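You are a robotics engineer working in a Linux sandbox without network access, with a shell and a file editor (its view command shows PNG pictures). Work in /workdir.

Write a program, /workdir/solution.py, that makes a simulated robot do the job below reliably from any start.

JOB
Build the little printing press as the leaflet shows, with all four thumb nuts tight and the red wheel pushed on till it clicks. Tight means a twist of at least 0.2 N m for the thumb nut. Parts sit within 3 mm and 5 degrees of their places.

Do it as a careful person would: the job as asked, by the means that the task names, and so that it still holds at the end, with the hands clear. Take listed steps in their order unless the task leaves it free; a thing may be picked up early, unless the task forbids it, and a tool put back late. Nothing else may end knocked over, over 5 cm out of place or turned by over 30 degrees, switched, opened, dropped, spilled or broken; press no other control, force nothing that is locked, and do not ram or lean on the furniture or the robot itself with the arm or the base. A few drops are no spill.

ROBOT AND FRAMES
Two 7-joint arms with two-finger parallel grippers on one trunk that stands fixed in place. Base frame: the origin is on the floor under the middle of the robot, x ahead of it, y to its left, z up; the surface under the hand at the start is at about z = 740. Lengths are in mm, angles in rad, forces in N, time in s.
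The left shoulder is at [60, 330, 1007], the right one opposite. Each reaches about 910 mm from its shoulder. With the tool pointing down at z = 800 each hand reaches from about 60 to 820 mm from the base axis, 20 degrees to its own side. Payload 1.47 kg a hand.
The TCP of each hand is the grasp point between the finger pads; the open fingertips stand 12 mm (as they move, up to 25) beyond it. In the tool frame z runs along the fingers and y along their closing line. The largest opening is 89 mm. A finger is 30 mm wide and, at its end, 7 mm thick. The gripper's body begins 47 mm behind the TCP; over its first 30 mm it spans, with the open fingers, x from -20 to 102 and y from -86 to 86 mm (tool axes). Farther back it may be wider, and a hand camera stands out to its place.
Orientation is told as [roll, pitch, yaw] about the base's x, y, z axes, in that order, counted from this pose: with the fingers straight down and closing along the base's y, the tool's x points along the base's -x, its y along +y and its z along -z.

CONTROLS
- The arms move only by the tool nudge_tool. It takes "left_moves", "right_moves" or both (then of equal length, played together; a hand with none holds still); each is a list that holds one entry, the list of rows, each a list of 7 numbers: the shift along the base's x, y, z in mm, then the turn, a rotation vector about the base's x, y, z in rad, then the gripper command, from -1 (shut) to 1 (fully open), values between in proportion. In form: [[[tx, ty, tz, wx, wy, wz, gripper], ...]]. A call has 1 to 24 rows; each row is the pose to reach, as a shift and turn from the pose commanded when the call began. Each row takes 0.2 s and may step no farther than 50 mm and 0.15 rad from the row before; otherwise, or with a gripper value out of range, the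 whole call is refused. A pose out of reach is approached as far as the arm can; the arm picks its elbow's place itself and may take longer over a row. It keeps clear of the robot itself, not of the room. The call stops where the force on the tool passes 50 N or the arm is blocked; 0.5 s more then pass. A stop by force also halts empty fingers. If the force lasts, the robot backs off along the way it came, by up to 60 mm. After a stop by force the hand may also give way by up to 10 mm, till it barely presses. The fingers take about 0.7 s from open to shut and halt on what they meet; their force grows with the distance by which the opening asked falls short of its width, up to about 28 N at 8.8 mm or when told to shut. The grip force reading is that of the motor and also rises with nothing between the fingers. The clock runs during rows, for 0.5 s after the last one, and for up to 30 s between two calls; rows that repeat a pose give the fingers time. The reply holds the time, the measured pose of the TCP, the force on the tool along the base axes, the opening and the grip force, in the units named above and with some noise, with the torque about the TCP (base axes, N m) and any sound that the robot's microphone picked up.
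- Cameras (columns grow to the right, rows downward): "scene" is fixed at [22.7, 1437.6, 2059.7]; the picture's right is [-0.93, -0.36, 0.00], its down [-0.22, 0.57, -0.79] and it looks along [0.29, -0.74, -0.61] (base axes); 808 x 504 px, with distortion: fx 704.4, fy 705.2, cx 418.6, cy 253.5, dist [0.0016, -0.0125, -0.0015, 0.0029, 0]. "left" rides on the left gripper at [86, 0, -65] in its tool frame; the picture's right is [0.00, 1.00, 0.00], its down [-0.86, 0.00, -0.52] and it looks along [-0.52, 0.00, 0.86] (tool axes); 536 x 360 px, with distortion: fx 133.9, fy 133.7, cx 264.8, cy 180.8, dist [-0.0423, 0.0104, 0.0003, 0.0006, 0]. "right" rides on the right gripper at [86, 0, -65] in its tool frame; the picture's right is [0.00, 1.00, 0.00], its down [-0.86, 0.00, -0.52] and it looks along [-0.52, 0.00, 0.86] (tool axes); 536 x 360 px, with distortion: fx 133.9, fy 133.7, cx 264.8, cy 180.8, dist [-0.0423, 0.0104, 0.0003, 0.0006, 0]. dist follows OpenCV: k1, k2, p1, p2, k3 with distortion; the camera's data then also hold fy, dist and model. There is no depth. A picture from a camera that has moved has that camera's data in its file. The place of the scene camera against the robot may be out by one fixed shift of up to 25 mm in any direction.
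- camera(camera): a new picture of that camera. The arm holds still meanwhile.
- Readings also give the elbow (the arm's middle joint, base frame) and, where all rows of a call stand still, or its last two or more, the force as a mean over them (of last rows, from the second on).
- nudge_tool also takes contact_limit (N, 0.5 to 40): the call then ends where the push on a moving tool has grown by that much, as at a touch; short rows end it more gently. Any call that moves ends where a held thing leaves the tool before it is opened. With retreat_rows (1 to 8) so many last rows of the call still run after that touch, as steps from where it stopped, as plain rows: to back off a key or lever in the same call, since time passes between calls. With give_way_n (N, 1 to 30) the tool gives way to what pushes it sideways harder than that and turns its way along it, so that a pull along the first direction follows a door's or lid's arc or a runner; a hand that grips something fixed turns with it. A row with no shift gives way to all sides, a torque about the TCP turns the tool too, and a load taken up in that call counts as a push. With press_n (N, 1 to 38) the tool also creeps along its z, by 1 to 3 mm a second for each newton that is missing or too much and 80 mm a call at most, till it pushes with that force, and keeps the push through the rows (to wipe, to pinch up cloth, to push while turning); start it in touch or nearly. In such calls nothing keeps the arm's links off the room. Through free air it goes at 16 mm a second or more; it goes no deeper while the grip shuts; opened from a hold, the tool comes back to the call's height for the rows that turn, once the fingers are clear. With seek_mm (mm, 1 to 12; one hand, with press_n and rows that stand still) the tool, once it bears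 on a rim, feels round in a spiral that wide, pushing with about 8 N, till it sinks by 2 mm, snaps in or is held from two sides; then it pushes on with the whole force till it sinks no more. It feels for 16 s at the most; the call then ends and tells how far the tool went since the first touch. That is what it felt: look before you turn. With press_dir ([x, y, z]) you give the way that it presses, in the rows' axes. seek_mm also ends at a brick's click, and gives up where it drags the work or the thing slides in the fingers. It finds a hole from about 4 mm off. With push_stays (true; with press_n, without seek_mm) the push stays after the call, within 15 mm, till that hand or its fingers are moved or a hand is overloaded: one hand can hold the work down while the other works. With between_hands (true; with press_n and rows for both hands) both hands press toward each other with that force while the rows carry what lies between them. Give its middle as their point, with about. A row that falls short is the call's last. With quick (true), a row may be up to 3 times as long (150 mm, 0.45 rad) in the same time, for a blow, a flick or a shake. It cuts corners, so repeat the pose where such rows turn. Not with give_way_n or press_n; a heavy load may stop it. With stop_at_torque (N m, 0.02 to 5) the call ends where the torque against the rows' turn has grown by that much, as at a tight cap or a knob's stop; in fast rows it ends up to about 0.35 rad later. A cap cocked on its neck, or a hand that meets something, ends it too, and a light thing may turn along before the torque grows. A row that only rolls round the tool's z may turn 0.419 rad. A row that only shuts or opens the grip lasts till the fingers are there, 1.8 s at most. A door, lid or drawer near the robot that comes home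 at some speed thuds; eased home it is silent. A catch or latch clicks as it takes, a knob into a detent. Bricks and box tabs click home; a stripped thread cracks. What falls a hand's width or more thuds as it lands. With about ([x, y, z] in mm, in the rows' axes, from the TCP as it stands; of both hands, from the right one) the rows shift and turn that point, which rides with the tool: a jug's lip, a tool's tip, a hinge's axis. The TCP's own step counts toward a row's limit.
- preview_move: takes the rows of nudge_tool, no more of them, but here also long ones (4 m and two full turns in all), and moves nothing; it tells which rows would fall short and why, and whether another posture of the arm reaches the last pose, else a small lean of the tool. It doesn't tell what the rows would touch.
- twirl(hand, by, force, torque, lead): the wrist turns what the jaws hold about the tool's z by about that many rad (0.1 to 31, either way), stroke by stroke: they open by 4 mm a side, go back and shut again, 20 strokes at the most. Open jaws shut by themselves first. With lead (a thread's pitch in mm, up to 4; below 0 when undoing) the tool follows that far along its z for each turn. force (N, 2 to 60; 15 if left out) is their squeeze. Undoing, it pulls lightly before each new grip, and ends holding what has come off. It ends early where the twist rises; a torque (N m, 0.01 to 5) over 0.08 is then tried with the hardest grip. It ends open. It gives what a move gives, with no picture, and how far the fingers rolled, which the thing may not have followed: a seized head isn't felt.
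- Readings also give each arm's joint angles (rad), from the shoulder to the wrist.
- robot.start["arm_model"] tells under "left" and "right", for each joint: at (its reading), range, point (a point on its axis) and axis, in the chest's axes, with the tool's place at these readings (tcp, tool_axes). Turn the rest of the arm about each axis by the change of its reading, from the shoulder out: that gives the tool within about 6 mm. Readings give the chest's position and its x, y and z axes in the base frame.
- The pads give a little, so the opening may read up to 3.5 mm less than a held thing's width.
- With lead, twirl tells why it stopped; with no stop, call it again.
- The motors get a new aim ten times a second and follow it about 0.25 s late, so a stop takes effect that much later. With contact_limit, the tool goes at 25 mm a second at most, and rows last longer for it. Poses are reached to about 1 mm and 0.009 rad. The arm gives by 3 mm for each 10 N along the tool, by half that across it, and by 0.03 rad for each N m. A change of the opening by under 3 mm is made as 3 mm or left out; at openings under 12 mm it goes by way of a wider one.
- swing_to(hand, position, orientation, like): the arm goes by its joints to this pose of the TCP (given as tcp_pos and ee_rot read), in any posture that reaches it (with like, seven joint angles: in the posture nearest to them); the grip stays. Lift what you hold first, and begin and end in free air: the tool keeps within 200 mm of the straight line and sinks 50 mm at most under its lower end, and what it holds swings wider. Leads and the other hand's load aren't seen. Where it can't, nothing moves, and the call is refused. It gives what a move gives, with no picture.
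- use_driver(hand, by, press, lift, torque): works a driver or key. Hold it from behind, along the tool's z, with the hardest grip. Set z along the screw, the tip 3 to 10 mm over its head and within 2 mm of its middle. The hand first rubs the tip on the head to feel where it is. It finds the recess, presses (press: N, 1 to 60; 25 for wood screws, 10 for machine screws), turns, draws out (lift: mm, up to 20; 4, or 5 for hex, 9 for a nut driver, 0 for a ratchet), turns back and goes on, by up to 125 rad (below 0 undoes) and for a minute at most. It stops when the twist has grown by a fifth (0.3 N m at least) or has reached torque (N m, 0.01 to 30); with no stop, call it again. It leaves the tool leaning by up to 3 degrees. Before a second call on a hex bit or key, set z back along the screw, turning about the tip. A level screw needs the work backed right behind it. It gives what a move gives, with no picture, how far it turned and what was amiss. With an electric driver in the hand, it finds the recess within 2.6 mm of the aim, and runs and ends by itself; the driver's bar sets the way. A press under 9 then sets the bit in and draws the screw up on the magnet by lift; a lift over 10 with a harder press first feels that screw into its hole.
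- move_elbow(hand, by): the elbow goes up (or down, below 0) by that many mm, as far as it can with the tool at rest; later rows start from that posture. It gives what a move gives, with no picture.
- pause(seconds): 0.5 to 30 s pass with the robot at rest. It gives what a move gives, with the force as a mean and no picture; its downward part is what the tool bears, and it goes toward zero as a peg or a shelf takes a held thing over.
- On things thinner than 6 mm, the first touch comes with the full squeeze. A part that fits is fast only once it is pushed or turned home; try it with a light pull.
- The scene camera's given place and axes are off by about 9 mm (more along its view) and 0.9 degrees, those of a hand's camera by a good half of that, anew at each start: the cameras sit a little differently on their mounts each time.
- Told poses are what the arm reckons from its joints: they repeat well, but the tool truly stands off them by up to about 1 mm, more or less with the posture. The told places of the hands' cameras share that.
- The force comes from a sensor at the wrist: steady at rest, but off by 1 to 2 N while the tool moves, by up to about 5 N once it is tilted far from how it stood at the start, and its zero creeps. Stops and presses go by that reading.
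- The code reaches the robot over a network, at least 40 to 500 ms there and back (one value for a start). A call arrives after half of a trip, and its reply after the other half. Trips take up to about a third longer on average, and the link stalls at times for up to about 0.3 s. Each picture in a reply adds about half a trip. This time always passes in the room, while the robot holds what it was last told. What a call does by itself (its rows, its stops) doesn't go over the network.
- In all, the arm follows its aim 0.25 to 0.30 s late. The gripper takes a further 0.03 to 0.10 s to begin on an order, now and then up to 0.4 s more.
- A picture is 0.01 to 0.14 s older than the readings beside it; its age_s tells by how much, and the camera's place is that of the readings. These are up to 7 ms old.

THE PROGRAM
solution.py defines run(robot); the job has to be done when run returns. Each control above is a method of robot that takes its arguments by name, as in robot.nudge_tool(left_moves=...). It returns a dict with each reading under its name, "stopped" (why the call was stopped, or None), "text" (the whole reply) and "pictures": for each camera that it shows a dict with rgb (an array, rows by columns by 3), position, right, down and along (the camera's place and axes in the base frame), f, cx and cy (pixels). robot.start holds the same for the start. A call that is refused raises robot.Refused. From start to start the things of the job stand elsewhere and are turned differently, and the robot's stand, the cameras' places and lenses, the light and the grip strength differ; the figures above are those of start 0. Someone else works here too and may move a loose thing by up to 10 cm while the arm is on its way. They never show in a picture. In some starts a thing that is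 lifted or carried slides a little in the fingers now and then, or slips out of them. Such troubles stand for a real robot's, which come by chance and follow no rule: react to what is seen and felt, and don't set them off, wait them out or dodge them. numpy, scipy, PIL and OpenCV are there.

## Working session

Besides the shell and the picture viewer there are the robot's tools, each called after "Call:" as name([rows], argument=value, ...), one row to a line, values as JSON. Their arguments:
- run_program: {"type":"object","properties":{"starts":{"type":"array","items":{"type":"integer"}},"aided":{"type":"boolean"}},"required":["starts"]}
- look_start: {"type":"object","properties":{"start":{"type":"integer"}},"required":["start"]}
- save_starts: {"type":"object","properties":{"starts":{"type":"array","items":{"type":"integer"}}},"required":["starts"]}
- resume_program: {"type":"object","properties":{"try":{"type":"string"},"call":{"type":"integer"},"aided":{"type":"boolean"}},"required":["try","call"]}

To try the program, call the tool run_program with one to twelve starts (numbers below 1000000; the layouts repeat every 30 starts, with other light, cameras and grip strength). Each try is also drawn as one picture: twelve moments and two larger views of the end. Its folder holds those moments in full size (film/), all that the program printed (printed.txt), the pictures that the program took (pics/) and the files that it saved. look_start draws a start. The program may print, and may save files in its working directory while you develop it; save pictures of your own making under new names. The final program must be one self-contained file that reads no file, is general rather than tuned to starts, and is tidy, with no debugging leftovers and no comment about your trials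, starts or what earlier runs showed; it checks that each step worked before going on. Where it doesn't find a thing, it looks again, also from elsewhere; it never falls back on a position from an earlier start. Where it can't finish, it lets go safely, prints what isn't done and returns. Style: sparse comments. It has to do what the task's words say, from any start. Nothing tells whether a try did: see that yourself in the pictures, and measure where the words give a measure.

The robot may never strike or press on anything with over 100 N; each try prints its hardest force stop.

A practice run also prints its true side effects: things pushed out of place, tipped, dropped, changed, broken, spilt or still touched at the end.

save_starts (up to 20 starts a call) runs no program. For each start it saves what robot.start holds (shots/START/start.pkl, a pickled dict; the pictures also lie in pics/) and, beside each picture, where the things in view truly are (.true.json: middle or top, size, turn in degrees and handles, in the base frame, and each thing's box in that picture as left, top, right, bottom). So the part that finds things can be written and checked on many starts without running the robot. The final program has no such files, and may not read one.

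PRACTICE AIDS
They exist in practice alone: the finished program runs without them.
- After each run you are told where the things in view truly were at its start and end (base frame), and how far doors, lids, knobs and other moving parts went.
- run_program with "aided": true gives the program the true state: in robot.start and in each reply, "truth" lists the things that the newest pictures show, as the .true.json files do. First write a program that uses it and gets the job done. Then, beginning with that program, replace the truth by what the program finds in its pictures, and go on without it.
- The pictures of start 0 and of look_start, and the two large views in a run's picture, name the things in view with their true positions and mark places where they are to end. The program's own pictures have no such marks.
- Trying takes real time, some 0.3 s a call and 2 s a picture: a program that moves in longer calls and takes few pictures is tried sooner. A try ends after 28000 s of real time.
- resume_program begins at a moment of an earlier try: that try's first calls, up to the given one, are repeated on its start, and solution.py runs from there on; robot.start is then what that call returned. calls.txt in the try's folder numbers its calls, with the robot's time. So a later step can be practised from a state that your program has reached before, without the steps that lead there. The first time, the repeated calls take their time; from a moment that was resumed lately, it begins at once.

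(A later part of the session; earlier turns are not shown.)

View /workdir/pics/a.png

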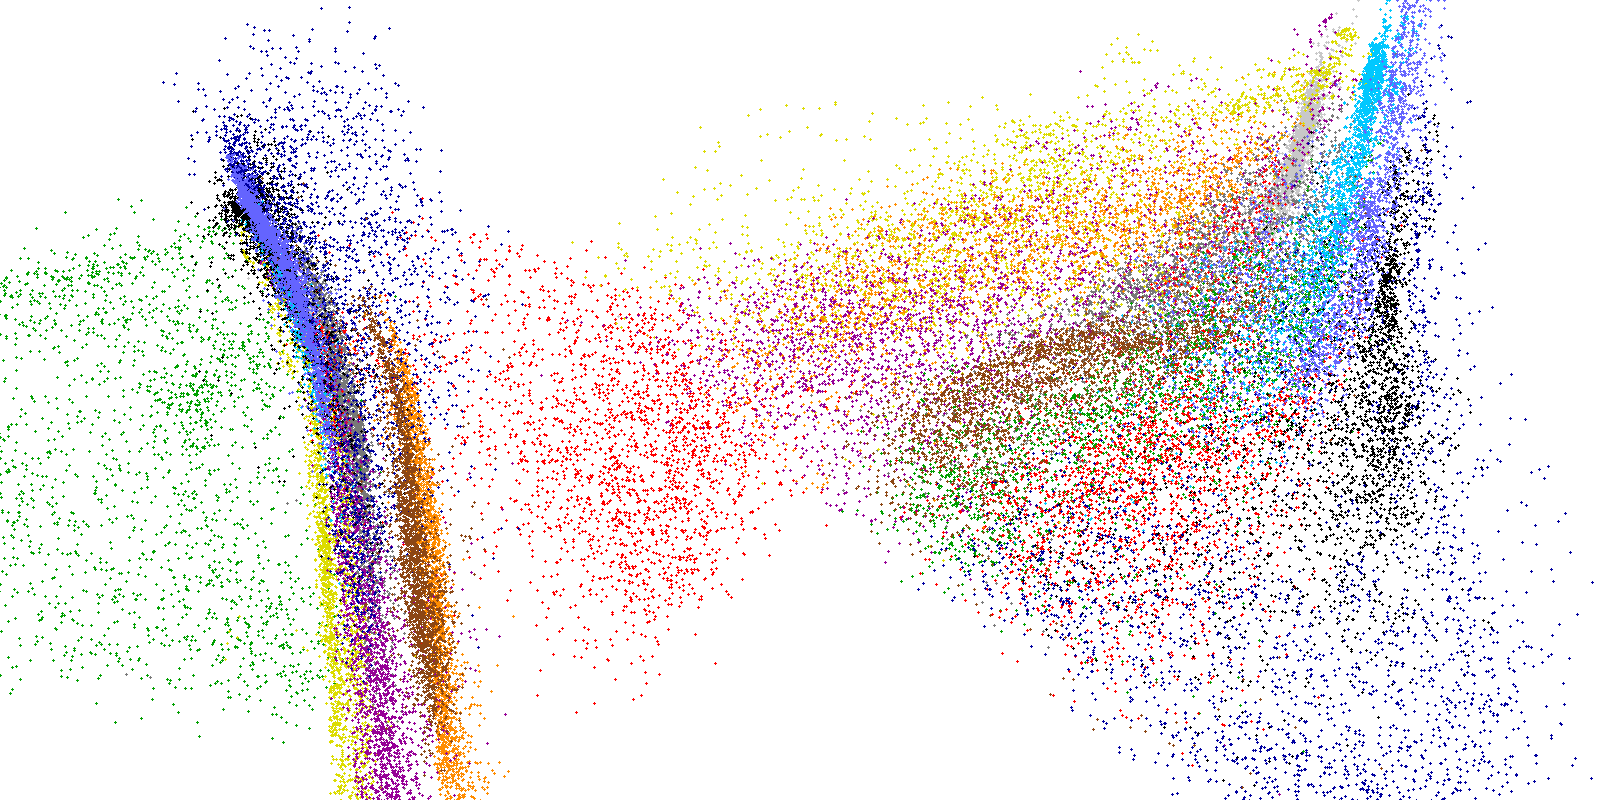

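```bash
cd /workdir/dev; wc -l src/*.py *.py; cat src/a_math.py src/b_solid.py src/c_parts.py
```

```text
   70 src/a_math.py
   90 src/b_solid.py
   76 src/c_parts.py
  172 src/d_arm.py
  164 src/e_eye.py
   38 base.py
    6 build.py
   26 dv.py
   20 e1.py
   77 fitdev.py
   34 geo.py
   34 m_frame.py
   27 m_frames.py
   26 m_grip.py
   40 m_parts.py
   30 m_wheel.py
   17 mont.py
   29 shots.py
   10 t1.py
   11 t_cal.py
   40 t_col.py
   30 t_ik.py
   15 t_plot.py
   21 t_z.py
   31 x_prec.py
   42 x_survey.py
   46 x_survey2.py
 1222 total
"""Builds the proof press: bearings, rollers, bed, bridges, thumb nuts and hand wheel."""
import functools
import itertools

import cv2
import numpy as np
from scipy.spatial.transform import Rotation

EX, EY, EZ = np.eye(3)
DOWN = np.diag([-1.0, 1.0, -1.0])
TABLE = 740.0
HANDS = ("left", "right")
OPEN = 88.8
REACH = 643.0


def vec(*a):
    return np.array(a, float)


def unit(v):
    return v / np.maximum(np.linalg.norm(v, axis=-1, keepdims=True), 1e-12)


def rot(v):
    return cv2.Rodrigues(np.asarray(v, float))[0]


def rotvec(R):
    return Rotation.from_matrix(R).as_rotvec()


def wrap(a, period=2 * np.pi):
    return (a + period / 2) % period - period / 2


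def pose(p=(0, 0, 0), R=np.eye(3)):
    T = np.eye(4)
    T[:3, :3], T[:3, 3] = R, p
    return T


def flat(x, y, z, yaw=0.0):
    return pose((x, y, z), rot(EZ * yaw))


def inv(T):
    return pose(-T[:3, :3].T @ T[:3, 3], T[:3, :3].T)


def apply(T, P):
    return np.asarray(P, float) @ T[:3, :3].T + T[:3, 3]


def twist(d):
    return pose(d[:3], rot(d[3:]))


def shifted(T, d):
    return pose(T[:3, 3] + d, T[:3, :3])


def heading(T):
    return float(np.arctan2(T[1, 0], T[0, 0]))


def apart(A, B):
    return float(np.linalg.norm(A[:3, 3] - B[:3, 3])), float(np.linalg.norm(rotvec(A[:3, :3] @ B[:3, :3].T)))


# ---------------------------------------------------------------- shapes

def prism(outline, axis, lo, hi, stuff):
    """A convex outline in the two other axes, drawn out along `axis`."""
    outline = np.array(outline, float)
    return np.array([np.insert(outline, axis, v, axis=1) for v in (lo, hi)]), stuff


def box(x, y, z, stuff):
    return prism([(x[0], y[0]), (x[1], y[0]), (x[1], y[1]), (x[0], y[1])], 2, *z, stuff)


def rod(radius, axis, lo, hi, stuff, at=(0, 0), sides=24):
    a = np.arange(sides) * 2 * np.pi / sides
    return prism(np.c_[np.cos(a), np.sin(a)] * radius + at, axis, lo, hi, stuff)


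def moved(pieces, T):
    return [(apply(T, rings), stuff) for rings, stuff in pieces]


class Solid:
    """A union of convex pieces, with sample points along their edges."""

    def __init__(self, pieces, step=2.0):
        self.pieces = pieces
        self.stuff = np.array([stuff for _, stuff in pieces] + [""])
        self.corners = np.concatenate([rings.reshape(-1, 3) for rings, _ in pieces])
        self.low, self.high = self.corners.min(0), self.corners.max(0)
        self.middle = (self.low + self.high) / 2
        self.radius = np.linalg.norm(self.corners - self.middle, axis=1).max()
        normals, levels, edges, self.first, corner, face = [], [], [], [], 0, 0
        for (a, b), _ in pieces:
            n, i = len(a), np.arange(len(a))
            j = np.roll(i, -1)
            N = unit(np.vstack([np.cross(a[j] - a, b - a), np.cross(a[1] - a[0], a[2] - a[0]),
                                np.cross(b[1] - b[0], b[2] - b[0])]))
            on = np.vstack([a, a[0], b[0]])
            N *= np.sign(np.sum(N * (on - (a.mean(0) + b.mean(0)) / 2), 1))[:, None]
            normals.append(N)
            levels.append(np.sum(N * on, 1))
            edges.append(np.vstack([np.c_[i, j, i, 0 * i + n], np.c_[i + n, j + n, i, 0 * i + n + 1],
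                                    np.c_[j, j + n, i, j]]) + (corner, corner, face, face))
            self.first.append(face)
            corner, face = corner + 2 * n, face + n + 2
        self.normals, self.levels, edges = np.vstack(normals), np.concatenate(levels), np.vstack(edges)
        count = np.linalg.norm(self.corners[edges[:, 0]] - self.corners[edges[:, 1]], axis=1) // step + 1
        share = np.concatenate([(np.arange(c) + 0.5) / c for c in count])[:, None]
        edges = np.repeat(edges, count.astype(int), 0)
        a, b = self.corners[edges[:, 0]], self.corners[edges[:, 1]]
        points = a + (b - a) * share
        bare = self.distances(points) > -0.05
        self.points, self.tangents, self.flanks = points[bare], unit(b - a)[bare], self.normals[edges[bare, 2:]]
        self.probes = np.vstack([self.corners, self.points[::2]])

    def cast(self, origin, rays):
        """Range, piece and face normal at the first hit of each ray."""
        slope = (rays @ self.normals.T).astype(np.float32)
        slope[np.abs(slope) < 1e-7] = 1e-7
        t = (self.levels - self.normals @ origin).astype(np.float32) / slope
        entering = np.where(slope < 0, t, -np.inf)
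        near = np.maximum.reduceat(entering, self.first, axis=1)
        far = np.minimum.reduceat(np.where(slope > 0, t, np.inf), self.first, axis=1)
        near[(near >= far) | (near <= 0)] = np.inf
        piece, reach = near.argmin(1), near.min(1)
        face = (entering == reach[:, None]).argmax(1)
        return reach, np.where(np.isfinite(reach), piece, -1), self.normals[face]

    def distances(self, P):
        """A lower bound of each point's distance, negative inside."""
        return np.maximum.reduceat(P @ self.normals.T - self.levels, self.first, axis=1).min(1)

    def distance(self, P, cap):
        return self.distances(P[np.all((P > self.low - cap) & (P < self.high + cap), 1)]).min(initial=cap)


def clearance(movers, obstacles, cap):
    """The least distance, up to `cap`, between two lists of (solid, pose)."""
    least = cap
    for A, TA in movers:
        lowest = apply(TA, A.corners)[:, 2].min()
        least = min(least, lowest - TABLE)
        for B, TB in obstacles:
            if np.linalg.norm(apply(TA, A.middle) - apply(TB, B.middle)) < A.radius + B.radius + cap \
                    and lowest < apply(TB, B.corners)[:, 2].max() + cap:
                M = inv(TB) @ TA
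                least = min(least, B.distance(apply(M, A.probes), cap), A.distance(apply(inv(M), B.probes), cap))
    return least




# ---------------------------------------------------------------- the gripper and the kit

def fingertip(gap):
    return np.sqrt(55 ** 2 - (gap / 2 - 9) ** 2) - 29.9


@functools.lru_cache(None)
def gripper(gap):
    g, t = gap / 2, fingertip(gap)
    pieces = [prism([(-20, -47), (30, -47), (38, -90), (38, -170), (-38, -170), (-38, -100)], 1, -50, 50, "hand"),
              box((-55, -30), (-18, 18), (-113, -77), "hand"),
              rod(48, 2, -280, -165, "hand", sides=8)]
    for s in (-1, 1):
        finger = [(g, t), (g + 7, t), (g + 32, t - 58), (g + 32, t - 66), (g + 20, t - 66), (g, t - 42)]
        links = [(g + 5, t - 44), (g + 30, t - 54), (g + 42, t - 70), (g + 42, t - 80), (45, -100), (14, -76)]
        pieces += [prism(np.array(finger) * (s, 1), 0, -15, 15, "hand"),
                   prism(np.array(links) * (s, 1), 0, -17, 17, "hand")]
    camera = [box((76, 110), (-16, 16), (-98, -55), "hand"),
              prism([(30, -110), (80, -78), (92, -95), (30, -130)], 1, -14, 14, "hand")]
    return Solid(pieces + camera, 4.0), Solid(pieces[:1] + pieces[3:], 50.0)


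def frame_pieces():
    half = [[(10.4, 50), (54, 50), (54, 128), (13.4, 128), (10.4, 123)],
            [(53, 50), (75.6, 50), (75.6, 84), (72.6, 88), (53, 88)],
            [(74, 50), (86, 50), (86, 70), (74, 70)],
            [(84.4, 50), (104, 50), (104, 88), (87.4, 88), (84.4, 84)]]
    pieces = [box((-75, 75), (-118, 118), (0, 40), "wood")]
    for x in (-60, 60):
        pieces.append(box((x - 6, x + 6), (-104, 104), (39, 51), "green"))
        for s in (-1, 1):
            pieces += [prism(np.array(o) * (s, 1), 0, x - 6, x + 6, "green") for o in half]
            pieces.append(rod(3, 2, 127, 152, "steel", (x, s * 42), 12))
    return pieces


def bearing_pieces(floor, leg, stuff):
    """An H in plan; `leg` is the outline of one side of its U, without the flanges' outer edge."""
    pieces = [box((-9.3, 9.3), (-5.1, 5.1), floor, stuff)]
    top = max(z for _, z in leg)
    for s in (-1, 1):
        pieces.append(prism(np.array(leg + [(9.8, top), (9.8, 0)]) * (s, 1), 0, -6.5, 6.5, stuff))
        for x in ((-9.3, -6.5), (6.5, 9.3)):
            pieces.append(prism(np.array(leg + [(15, top), (15, 0)]) * (s, 1), 0, *x, stuff))
    return pieces


def roller_pieces(radius, stuff, shaft=(-71, 71), thick=4):
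    return [rod(radius, 0, -52, 52, stuff, sides=32), rod(thick, 0, *shaft, "steel", sides=12)]


def wheel_pieces():
    a = np.arange(31) * np.pi / 15
    u = np.c_[np.cos(a), np.sin(a)]
    pieces = [rod(11.5, 0, -11, 11, "red"), rod(8, 0, -11.3, -10, "steel", sides=16)]
    pieces += [prism([p * 43, p * 52.5, q * 52.5, q * 43], 0, -6, 6, "red") for p, q in zip(u, u[1:])]
    for k in range(5):
        pieces += moved([rod(4.3, 2, 8, 45, "red", sides=8)], pose(R=rot(EX * k * 0.4 * np.pi)))
    return pieces


FRAME = Solid(frame_pieces())
SHAPES = {
    "bronze bearing": bearing_pieces((0, 8.5), [(5.1, 0), (5.1, 16.3), (8.2, 20)], "bronze"),
    "drive roller": roller_pieces(18, "steel", (-99, 71), 4.5) + [rod(8, 0, -79, -74, "steel", sides=12)],
    "guide roller": roller_pieces(9, "orange"),
    "bed": [box((-53, 53), (-110, 110), (0, 4), "brown")] + [box((-40, 40), y, (4, 22), "steel") for y in ((-110, -102), (102, 110))],
    "top roller": roller_pieces(20, "black"),
    "white bearing": bearing_pieces((10, 26), [(5.1, 0), (5.1, 26)], "white"),
    "bridge": [box((-10, 10), (-54, 54), (0, 8), "black"), rod(6.8, 2, 7, 26, "steel", sides=16)]
    + [rod(4.1, 2, 7, 8.02, "hole", (0, y), 12) for y in (-42, 42)],
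    "thumb nut": [rod(12.5, 2, 0, 15, "yellow"), rod(3.1, 2, 14, 15.02, "hole", sides=12)],
    "wheel": wheel_pieces(),
}
```

```bash
cd /workdir/dev; cat src/d_arm.py src/e_eye.py; cat build.py dv.py x_survey2.py
```

```text
# ---------------------------------------------------------------- arms

class Trouble(Exception):
    """A step did not go as planned."""


def stance(T):
    """A tool pose as position, lean (a level rotation vector) and yaw."""
    axis = np.cross(-EZ, T[:3, 2])
    lean = unit(axis) * np.arctan2(np.linalg.norm(axis), -T[2, 2])
    return np.r_[T[:3, 3], lean[:2], heading(rot(-lean) @ T[:3, :3] @ DOWN)]


def tool_pose(s):
    return pose(s[:3], rot((s[3], s[4], 0)) @ rot(EZ * s[5]) @ DOWN)


def spread(way, pace):
    """Poses along straight legs between stances, each leg eased in and out."""
    poses = []
    for a, b in zip(way, way[1:]):
        d = b - a
        size = max(np.linalg.norm(d[:3]) / 48, (np.linalg.norm(d[3:5]) + abs(d[5])) / 0.145) / pace
        if size > 1e-3:
            steps = np.ones(int(size) + 2 if size > 0.3 else 1)
            steps[[0, -1]] = 0.5
            poses += [tool_pose(a + d * s) for s in np.cumsum(steps) / steps.sum()]
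    return poses


class Arm:
    def __init__(self, rig, hand):
        self.rig, self.hand = rig, hand
        model, chest = rig.reading["arm_model"][hand], vec(*rig.reading["chest position"])
        self.zero, self.limits = np.array(model["at"]), np.array(model["range"])
        self.pivots, self.axes = np.array(model["point"]) + chest, unit(np.array(model["axis"]))
        self.tool = pose(np.array(model["tcp"]) + chest, np.array(model["tool_axes"]).T)
        self.shoulder = self.pivots[0]
        self.side = np.sign(self.shoulder[1])
        self.asked = OPEN
        self.mount = np.eye(4)

    def get(self, name):
        return np.array(self.rig.reading[f"{self.hand}_{name}"], float)

    @property
    def T(self):
        return pose(self.get("tcp_pos"), Rotation.from_euler("xyz", self.get("ee_rot")).as_matrix() @ DOWN)

    @property
    def q(self):
        return self.get("joint angles")

    @property
    def gap(self):
        return float(np.clip(self.get("finger_gap"), 0, OPEN))

    def chain(self, q):
        R, t, axes, pivots = np.eye(3), np.zeros(3), [], []
        for axis, pivot, angle in zip(self.axes, self.pivots, q - self.zero):
            axes.append(R @ axis)
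            pivots.append(R @ pivot + t)
            turn = rot(axis * angle)
            t, R = t + R @ (pivot - turn @ pivot), R @ turn
        return pose(t, R) @ self.tool, np.array(axes), np.array(pivots)

    def stretch(self, T):
        """How far the wrist would be from the shoulder."""
        back = T[..., :3, 3] - 246.8 * T[..., :3, 2] - self.shoulder
        along = np.sum(back * T[..., :3, 2], -1)
        return np.hypot(along, np.sqrt(np.maximum(np.sum(back ** 2, -1) - along ** 2, 0)) - 76)

    def solve(self, q, T, free=1.0):
        """The least joint motion that brings the tool to T, as the robot would make it."""
        scale = vec(1e-3, 1e-3, 1e-3, 0.3, 0.3, 0.3)
        for _ in range(10):
            now, axes, pivots = self.chain(q)
            error = np.r_[T[:3, 3] - now[:3, 3], cv2.Rodrigues(T[:3, :3] @ now[:3, :3].T)[0][:, 0]] * scale
            if np.abs(error).max() < 5e-4:
                return q, pivots[4] - np.arange(0, 300, 30)[:, None] * axes[4]
            J = np.vstack([np.cross(axes, now[:3, 3] - pivots).T, axes.T]) * scale[:, None] * free
            q = q + J.T @ np.linalg.solve(J @ J.T + 1e-5 * np.eye(6), error)
        return q, None

    def follow(self, q, poses, obstacles=()):
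        """The joint angles after these poses, or None if the arm can't follow them."""
        for T in poses:
            q, forearm = self.solve(q, T)
            if forearm is None or np.any(q < self.limits[:, 0] + 0.07) or np.any(q > self.limits[:, 1] - 0.07) \
                    or not 250 < np.linalg.norm(forearm[0] - self.shoulder) < REACH + 3:
                return None
            lowest = forearm[:, 2].min() - TABLE
            if lowest < 80 or lowest < 300 and any(B.distance(apply(inv(TB), forearm), 80) < 70 for B, TB in obstacles):
                return None
        return q

    def upright(self, T, obstacles=()):
        """Joint angles for this pose with the elbow on top, or None."""
        s = stance(T)
        q = vec(np.arctan2(s[1] - self.shoulder[1], s[0] - self.shoulder[0]), 0.2, 0, 1.6, 0, 1.0, 0)
        seed, axes, _ = self.chain(q)
        q[6] = np.sign(axes[6, 2]) * wrap(s[5] - stance(seed)[5])
        a = stance(self.chain(q)[0])
        s[5] = a[5] + wrap(s[5] - a[5])
        for share in (0.35, 0.7, 1.0):
            q, _ = self.solve(q, tool_pose(a + (s - a) * share), vec(1, 1, 0, 1, 1, 1, 1))
        q[6] = wrap(q[6])
        return self.follow(q, [T], obstacles)

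    def raised(self, s, height):
        s = np.r_[s[:2], max(height, s[2]), s[3:]]
        for _ in range(40):
            if self.stretch(tool_pose(s)) <= REACH:
                break
            s[:2] -= 5 * unit(s[:2] - self.shoulder[:2])
        return s

    def route(self, here, q, goal, body, obstacles):
        """Poses that take `body` (solids riding on the tool) clear of everything to `goal`, and the joints there."""
        def room(T):
            return clearance([(S, T @ M) for S, M in body], obstacles, 14)

        a, b = stance(here), stance(goal)
        turn = wrap(b[5] - a[5])
        ends = [(here[:3, 3], room(here) - 1.5), (goal[:3, 3], room(goal) - 1.5)]
        for b[5] in (a[5] + turn, a[5] + turn - np.copysign(2 * np.pi, turn)):
            for rise in (None, 0, 30, 60, 100, 150, 210):
                height = max(a[2], b[2]) + (rise or 0)
                way = [a, b] if rise is None else [a, self.raised(a, height), self.raised(b, height), b]
                if all(room(T) >= min([12] + [r + 0.2 * max(0, np.linalg.norm(T[:2, 3] - p[:2]) - 8) for p, r in ends])
                       for T in spread(way, 0.35)):
                    poses = spread(way, 0.7 if len(body) > 1 else 1.0)
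                    after = self.follow(q, poses, obstacles)
                    if after is not None:
                        return poses, after
                    if rise:
                        break
        return None

    def send(self, poses, gaps=None, origin=None, **mode):
        """Runs rows through these poses; False if they were cut short."""
        origin = self.T if origin is None else origin
        gaps = np.broadcast_to(self.asked if gaps is None else gaps, len(poses))
        done = 0
        while done < len(poses):
            rows = []
            for T, gap in zip(poses[done:done + 24], gaps[done:]):
                turn = rotvec(T[:3, :3] @ origin[:3, :3].T)
                if np.linalg.norm(turn) > 2.6:
                    break
                rows.append(np.r_[T[:3, 3] - origin[:3, 3], turn, np.clip(2 * gap / OPEN - 1, -1, 1)].tolist())
            done += len(rows)
            origin, self.asked = poses[done - 1], float(gaps[done - 1])
            reply = self.rig.call("nudge_tool", **{f"{self.hand}_moves": [rows]}, **mode)
            if reply["stopped"] or "out of reach" in reply["text"]:
                return False
        return True

    def line(self, goal, pace=0.6, **mode):
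        a, b = stance(self.T), stance(goal)
        b[5] = a[5] + wrap(b[5] - a[5])
        return self.send(spread([a, b], pace) + [goal], **mode)

    def jaws(self, gap):
        self.send([self.T], gap)

    def swing(self, T):
        q = self.upright(T)
        self.rig.call("swing_to", hand=self.hand, position=T[:3, 3].tolist(), like=q.tolist(),
                      orientation=Rotation.from_matrix(T[:3, :3] @ DOWN).as_euler("xyz").tolist())


# ---------------------------------------------------------------- seeing

class View:
    """One picture of a hand camera."""

    def __init__(self, picture, arm):
        self.arm, self.tool, self.gap = arm, arm.T, arm.gap
        u, _, v = np.linalg.svd(np.array([picture["right"], picture["down"], picture["along"]], float).T)
        self.told = pose(picture["position"], u @ v)
        self.focal = vec(picture["f"], picture.get("fy", picture["f"]))
        self.centre = vec(picture["cx"], picture["cy"])
        self.lens = np.array(picture.get("dist", np.zeros(5)), float)
        self.rgb = np.asarray(picture["rgb"], np.float32) / 255
        self.linear = self.rgb ** 2.2
        self.size = vec(self.rgb.shape[1], self.centre[1] + 0.74 * self.focal[1])
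        self.fingers = (gripper(round(self.gap))[1], self.tool)

    @property
    def T(self):
        return self.told @ self.arm.mount

    def project(self, Q):
        """Pixels of points that are given in the camera's frame."""
        k1, k2, p1, p2, k3 = self.lens
        z = np.maximum(Q[..., 2], 1.0)
        x, y = Q[..., 0] / z, Q[..., 1] / z
        r2 = x * x + y * y
        f = 1 + r2 * (k1 + r2 * (k2 + r2 * k3))
        return np.stack([x * f + 2 * p1 * x * y + p2 * (r2 + 2 * x * x),
                         y * f + p1 * (r2 + 2 * y * y) + 2 * p2 * x * y], -1) * self.focal + self.centre

    def inside(self, uv, border=5):
        return np.all((uv > border) & (uv < self.size - border), -1)

    def rays(self, uv):
        K = np.array([[self.focal[0], 0, self.centre[0]], [0, self.focal[1], self.centre[1]], [0, 0, 1]])
        n = cv2.undistortPointsIter(np.asarray(uv, float).reshape(-1, 1, 2), K, self.lens, None, None, (3, 20, 1e-6))
        return unit(np.c_[n[:, 0], np.ones(len(n))] @ self.T[:3, :3].T)

    def on_level(self, uv, z):
        rays = self.rays(uv)
        return self.T[:3, 3] + rays * ((z - self.T[2, 3]) / np.minimum(rays[:, 2], -1e-3))[:, None]

    def hidden(self, P, others):
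        """Which of these points lie behind the fingers or other solids."""
        eye, hidden = self.T[:3, 3], np.zeros(len(P), bool)
        rays, ranges = unit(P - eye), np.linalg.norm(P - eye, axis=1)
        for S, T in [self.fingers, *others]:
            offset = apply(T, S.middle) - eye
            near = ~hidden & (np.linalg.norm(np.cross(rays, offset), axis=1) < S.radius) \
                & (ranges > np.linalg.norm(offset) - S.radius)
            if near.any():
                hidden[near] = S.cast(apply(inv(T), eye), rays[near] @ T[:3, :3])[0] < ranges[near] - 1.0
        return hidden

    def edges(self, S, M, others, most=350):
        """The clean visible edges of S at pose M in the camera's frame: points, pixels, outward normals, stuffs."""
        eye = inv(M)[:3, 3]
        facing = np.einsum("nij,nj->ni", S.flanks, S.points - eye) < 0
        sharp = np.sum(S.flanks[:, 0] * S.flanks[:, 1], 1) < 0.8
        Q = apply(M, S.points)
        i = np.nonzero(((facing[:, 0] != facing[:, 1]) | facing[:, 0] & sharp) & self.inside(self.project(Q)))[0]
        i = i[::max(1, len(i) // (3 * most), int(0.5 * np.linalg.norm(eye - S.middle) / self.focal[0]))]
        ranges = np.linalg.norm(Q[i], axis=1)
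        across = np.cross(unit(S.points[i] - eye), S.tangents[i])
        keep = (S.cast(eye, unit(S.points[i] - eye))[0] > ranges - 0.4) & (np.linalg.norm(across, axis=1) > 0.25)
        P, along, across = S.points[i][keep], S.tangents[i][keep], unit(across[keep])
        uv = self.project(apply(M, P))
        normal = unit(self.project(apply(M, P + 0.1 * along)) - uv)[:, ::-1] * (-1, 1)
        pixel = across * (0.1 / np.sum((self.project(apply(M, P + 0.1 * across)) - uv) * normal, 1))[:, None]
        a, b, c, d = (S.cast(eye, unit(P + pixel * s - eye)) for s in (-1.5, -0.05, 0.05, 1.5))

        def same(p, q):
            smooth = (np.sum(p[2] * q[2], 1) > 0.75) & (np.abs(np.minimum(p[0], 1e4) - np.minimum(q[0], 1e4)) < 15)
            return (S.stuff[p[1]] == S.stuff[q[1]]) & ((p[1] < 0) | smooth)

        outline = S.stuff[b[1]] != S.stuff[c[1]]
        plain = (S.stuff[a[1]] == S.stuff[b[1]]) & (S.stuff[c[1]] == S.stuff[d[1]])
        keep = np.where(outline, plain, ~same(b, c) & same(a, b) & same(c, d))
        for s in (-2, 2):
            keep[keep] = ~self.hidden(apply(self.T @ M, (P + pixel * s)[keep]), others)
        flip = b[0] > c[0]
        normal[flip] *= -1
        return P[keep], uv[keep], normal[keep], S.stuff[np.where(flip, c[1], b[1])][keep], outline[keep]

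    def sample(self, image, uv):
        uv = uv.astype(np.float32)
        return cv2.remap(image, uv[..., 0], uv[..., 1], cv2.INTER_LINEAR, borderMode=cv2.BORDER_REPLICATE)

    def steps(self, uv, normal, reach):
        """Offset and strength of the likeliest colour step along each normal."""
        s = np.arange(-reach - 1, reach + 1.01, 0.25)
        line = uv[:, None] + s[:, None] * normal[:, None]
        profile = sum(self.sample(self.linear, line + k * normal[:, None, ::-1] * (-1, 1)) for k in (-1, 0, 1)) / 3
        ahead, behind, s = profile[:, 6:], profile[:, :-6], s[3:-3]
        slope = np.linalg.norm(ahead - behind, axis=2)
        contrast = np.linalg.norm(np.sqrt(ahead + 0.004) - np.sqrt(behind + 0.004), axis=2)
        peak = (slope[:, 1:-1] >= slope[:, 2:]) & (slope[:, 1:-1] > slope[:, :-2])
        merit = peak * np.minimum(contrast[:, 1:-1], 0.25) * np.exp(-(s[1:-1] / reach) ** 2)
        row, j = np.arange(len(uv)), merit.argmax(1) + 1
        left, top, right = slope[row, j - 1], slope[row, j], slope[row, j + 1]
        offset = s[j] + np.clip(0.125 * (left - right) / np.minimum(left - 2 * top + right, -1e-9), -0.25, 0.25)
        return offset, np.clip(contrast[row, j] / 0.08, 0, 1) ** 2 * (merit.max(1) > 0)


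def align(S, views, place, sigma, reaches, others=()):
    """Fits parameters so that the edges of S at place(x, k), in camera k's frame, lie on those in the pictures.

    Also tells what share of the outline was met, and the parameters' remaining spread."""
    sigma = np.array(sigma, float)
    x, support, H = np.zeros(len(sigma)), 0.0, np.eye(len(sigma))
    for reach in reaches:
        found = []
        for k, view in enumerate(views):
            P, uv, normal, _, outline = view.edges(S, place(x * sigma, k), others)
            if len(P):
                offset, weight = view.steps(uv, normal, reach)
                found.append((k, P, uv + normal * offset[:, None], normal, weight * np.where(outline, 1, 0.6), outline))
        if not found:
            return x * sigma, 0.0, sigma

        def misses(y):
            return np.concatenate([np.sum((views[k].project(apply(place(y * sigma, k), P)) - uv) * n, 1)
                                   for k, P, uv, n, _, _ in found])

        weight, outline = (np.concatenate([f[j] for f in found]) for j in (4, 5))
        miss = misses(x)
        J = np.array([misses(x + 1e-3 * e) - miss for e in np.eye(len(x))]).T * 1e3
        step = np.zeros(len(x))
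        for scale in reach * np.linspace(0.6, 0.25, 6):
            w = weight / (1 + ((miss + J @ step) / max(scale, 0.5)) ** 2) ** 2 / (0.25 * reach) ** 2 / 3
            H = J.T @ (J * w[:, None]) + np.eye(len(x))
            step = -np.linalg.solve(H, J.T @ (w * miss) + x)
        x = x + step
        support = float(np.sum(weight * np.exp(-((miss + J @ step) / 0.8) ** 2)) / (np.where(outline, 1, 0.6).sum() + 3))
    return x * sigma, support, np.sqrt(np.diag(np.linalg.inv(H))) * sigma


def nudged(T, d, about):
    """T shifted by d[:3] and turned by d[3:] about one of its points, in the base's axes."""
    R = rot(d[3:]) @ T[:3, :3]
    return pose(apply(T, about) + d[:3] - R @ about, R)


def settle(S, T, views, sigma, reaches=(3, 2, 1.5, 1.5), others=()):
    cameras = [inv(view.T) for view in views]
    d, support, spread_ = align(S, views, lambda x, k: cameras[k] @ nudged(T, x, S.middle), sigma, reaches, others)
    return nudged(T, d, S.middle), support, spread_


def calibrate(views, F, reaches):
    """Finds the frame's pose together with the camera's true place on its hand."""
    arm = views[0].arm
    cameras = [view.T for view in views]
    sigma = [6, 6, 0.3, 0.001, 0.001, 0.03] + [4, 4, 5, 0.01, 0.01, 0.01] + [0.3, 0.3, 0.3, 1e-3, 1e-3, 1e-3] * len(views)

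    def place(x, k):
        return inv(cameras[k] @ twist(x[6:12]) @ twist(x[12 + 6 * k:18 + 6 * k])) @ F @ twist(x[:6])

    x, support, _ = align(FRAME, views, place, sigma, reaches)
    arm.mount = arm.mount @ twist(x[6:12])
    return F @ twist(x[:6]), support, x
import sys,glob
parts=[f for f in sorted(glob.glob('/workdir/dev/src/*.py'))]
extra=sys.argv[1:]
txt=''.join(open(f).read() for f in parts)+''.join('\n\n'+open('/workdir/dev/'+f).read() for f in extra)
open('/workdir/solution.py','w').write(txt)
compile(txt,'solution.py','exec'); print(len(txt.splitlines()),'lines')
import sys,glob,pickle,time,json
for f in sorted(glob.glob('/workdir/dev/src/*.py')): exec(compile(open(f).read(),f,'exec'))
from shots import sheet,gam
np.set_printoptions(suppress=True,linewidth=200,precision=2)
class FakeRig: pass
def dataset(run):
    rig=FakeRig(); arms={}; views=[]; truth={}
    for f in sorted(glob.glob(f'/workdir/runs/{run}/shot_*.pkl')):
        d=pickle.load(open(f,'rb')); rig.reading=d; h=list(d['pictures'])[0]
        if h not in arms: arms[h]=Arm(rig,h)
        v=View(d['pictures'][h],arms[h]); v.name=f.split('shot_')[1][:-4]; views.append(v)
        for t in d.get('truth',[]): truth[(t['name'],tuple(t['centre']))]=t
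    return arms,views,list(truth.values())
def overlay(v,items,size=500,pad=8,others=()):
    E=[v.edges(S,inv(v.T)@T,others) for S,T in items]; uv=np.vstack([e[1] for e in E]); o=np.concatenate([e[4] for e in E])
    if not len(uv): return np.zeros((10,10,3),np.uint8)
    x0,y0=np.maximum(uv.min(0)-pad,0).astype(int); x1,y1=(uv.max(0)+pad).astype(int)
    sub=(v.rgb[y0:y1,x0:x1]*255).astype(np.uint8); z=size/max(sub.shape[:2])
    im=gam(cv2.resize(sub,None,fx=z,fy=z,interpolation=cv2.INTER_CUBIC))
    for p,a in zip(uv,o): cv2.circle(im,tuple(np.round(((p-[x0,y0]+.5)*z-.5)*16).astype(int).tolist()),14,(255,0,0) if a else (0,255,255),-1,cv2.LINE_AA,4)
    return im[::-1,::-1].copy()
NAMES={'bronze bearing':'bronze bearing','drive roller':'drive roller','orange guide roller':'guide roller','brown press bed':'bed','dark top roller':'top roller','white bearing':'white bearing','black bridge':'bridge','thumb nut':'thumb nut','red hand wheel':'wheel'}
SOL={k:Solid(v) for k,v in SHAPES.items()}
def true_pose(t):
    k=NAMES[t['name']]; S=SOL[k]; R=rot(EZ*np.radians(t['yaw']+90))
    return k,pose(np.array(t['centre'])-R@S.middle,R)
import pickle
class Rig:
    def __init__(s,robot):
        s.robot=robot; s.reading=dict(robot.start); s.arms={h:Arm(s,h) for h in HANDS}; s.n=0
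    def call(s,name,**k):
        r=getattr(s.robot,name)(**k); s.reading.update(r)
        if r['stopped'] or 'out of reach' in r['text']: print('STOP',r['text'][-300:])
        return r
    def shot(s,h,tag):
        r=s.call('camera',camera=h); d=dict(s.reading); d['pictures']=r['pictures']
        pickle.dump(d,open(f'shot_{s.n:03d}_{h}_{tag}.pkl','wb')); s.n+=1
FR={(366.3, 138.8, 1108.1): [653.717, -97.706, -0.005, 0], (435.7, 156.7, 1057.1): [649.698, -146.246, 0.007, 1], (385.5, 66.2, 1143.6): [652.91, -203.019, 0.008, 2], (343.0, 189.2, 1114.3): [658.466, -102.395, 0.003, 3], (480.3, 351.6, 1057.0): [654.303, 3.877, -0.001, 4], (380.1, 92.5, 1134.7): [656.021, -155.219, -0.001, 5], (374.0, 116.2, 1150.6): [654.558, -309.479, 0.021, 6], (363.5, 146.6, 1086.8): [655.494, -103.616, 0.01, 7], (354.5, 164.7, 1107.1): [648.293, -152.529, -0.004, 8], (405.2, 224.5, 1089.7): [656.398, -6.191, 0.014, 9], (372.4, 121.3, 1142.5): [652.978, -200.981, 0.013, 10], (405.0, 224.6, 1070.5): [658.057, -101.506, -0.012, 11], (368.9, 131.7, 1115.5): [702.607, -108.438, -0.0, 12], (365.5, 140.9, 1128.0): [656.303, 3.703, -0.003, 13], (416.8, 201.7, 1063.8): [653.779, -5.192, 0.009, 14], (406.2, 221.1, 1076.0): [650.043, -105.488, 0.007, 15], (423.5, 325.9, 1048.8): [656.834, 102.187, 0.042, 16], (427.2, 247.9, 1100.6): [657.639, -52.124, 0.024, 17], (346.9, 181.7, 1140.2): [656.761, -2.153, -0.003, 18], (370.5, 124.6, 1146.8): [705.511, -51.387, 0.008, 19], (429.5, 172.9, 1059.9): [647.757, -97.699, 0.025, 20], (378.9, 100.7, 1067.5): [642.346, -101.473, 0.002, 21], (386.6, 254.6, 1107.2): [656.483, 3.117, 0.014, 22], (373.0, 121.3, 1110.1): [657.551, -55.189, -0.005, 23], (378.4, 100.2, 1118.7): [650.753, -153.5, 0.0, 24], (399.0, 234.6, 1097.6): [653.143, 2.899, 0.007, 25], (375.8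, 112.0, 1073.5): [661.448, -147.881, -0.005, 26], (358.6, 157.2, 1109.1): [652.438, -103.943, -0.005, 27], (371.5, 123.6, 1106.7): [657.721, -198.219, 0.015, 28], (414.2, 206.5, 1071.8): [659.241, -46.985, -0.001, 29]}
def run(robot):
    rig=Rig(robot)
    key=tuple(robot.start['left_tcp_pos'])
    f=FR[min(FR,key=lambda k:np.linalg.norm(np.array(k)-key))]
    F=flat(f[0],f[1],TABLE,f[2]); obs=[(FRAME,F)]
    for h in HANDS:
        d=dict(rig.reading); d['pictures']={h:robot.start['pictures'][h]}
        pickle.dump(d,open(f'shot_{rig.n:03d}_{h}_start.pkl','wb')); rig.n+=1
    def go(a,s,tag=None,holds=2):
        s=a.raised(np.array(s,float),0); G=tool_pose(s)
        r=a.route(a.T,a.q,G,[(gripper(88)[0],np.eye(4))],obs)
        if r is None: print('no route',a.hand,s.round(2)); return
        a.send(r[0]+[G]*holds); e0=np.r_[a.T[:3,3]-G[:3,3],1e3*rotvec(a.T[:3,:3]@G[:3,:3].T)]
        if tag: rig.shot(a.hand,tag)
        if VERB:
            rig.call('pause',seconds=0.5); e1=np.r_[a.T[:3,3]-G[:3,3],1e3*rotvec(a.T[:3,:3]@G[:3,:3].T)]
            print(a.hand,tag,s.round(1),len(r[0]),'e0',e0.round(1),'e1',e1.round(1),'dq',(a.q-r[1]).round(2))
    VERB=False
    np.set_printoptions(suppress=True,linewidth=200)
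    park=lambda a:np.array([360,a.side*470,1030,0,0,a.side*1.57])
    L,R=rig.arms['left'],rig.arms['right']
    for a in (L,R):
        a.swing(tool_pose(park(a)))
        if f[3]==2: print(a.q,a.upright(a.T).round(2),rig.reading['time_s'])
    for a in (R,L):
        s=a.side; x,y=f[:2]
        go(a,[520,y+s*330,990,0,0,s*0.7],'side')
        go(a,[x-20,y+s*10,935,0,0,s*0.45 if s*(s*330-y)>100 else s*0.9],'cal')
        go(a,[x-10,y-s*0,935,0,0,s*1.57],'cal')
        go(a,[x+20,y,935,0,-0.4,s*3.14],'cal')
        go(a,[x+30,y+s*280,960,0,-0.5,s*3.14],'back')
        go(a,[450,y+s*230,960,0,-0.5,s*3.14],'near')
        go(a,park(a),holds=0)
        if f[3]==2: print(a.q)
```

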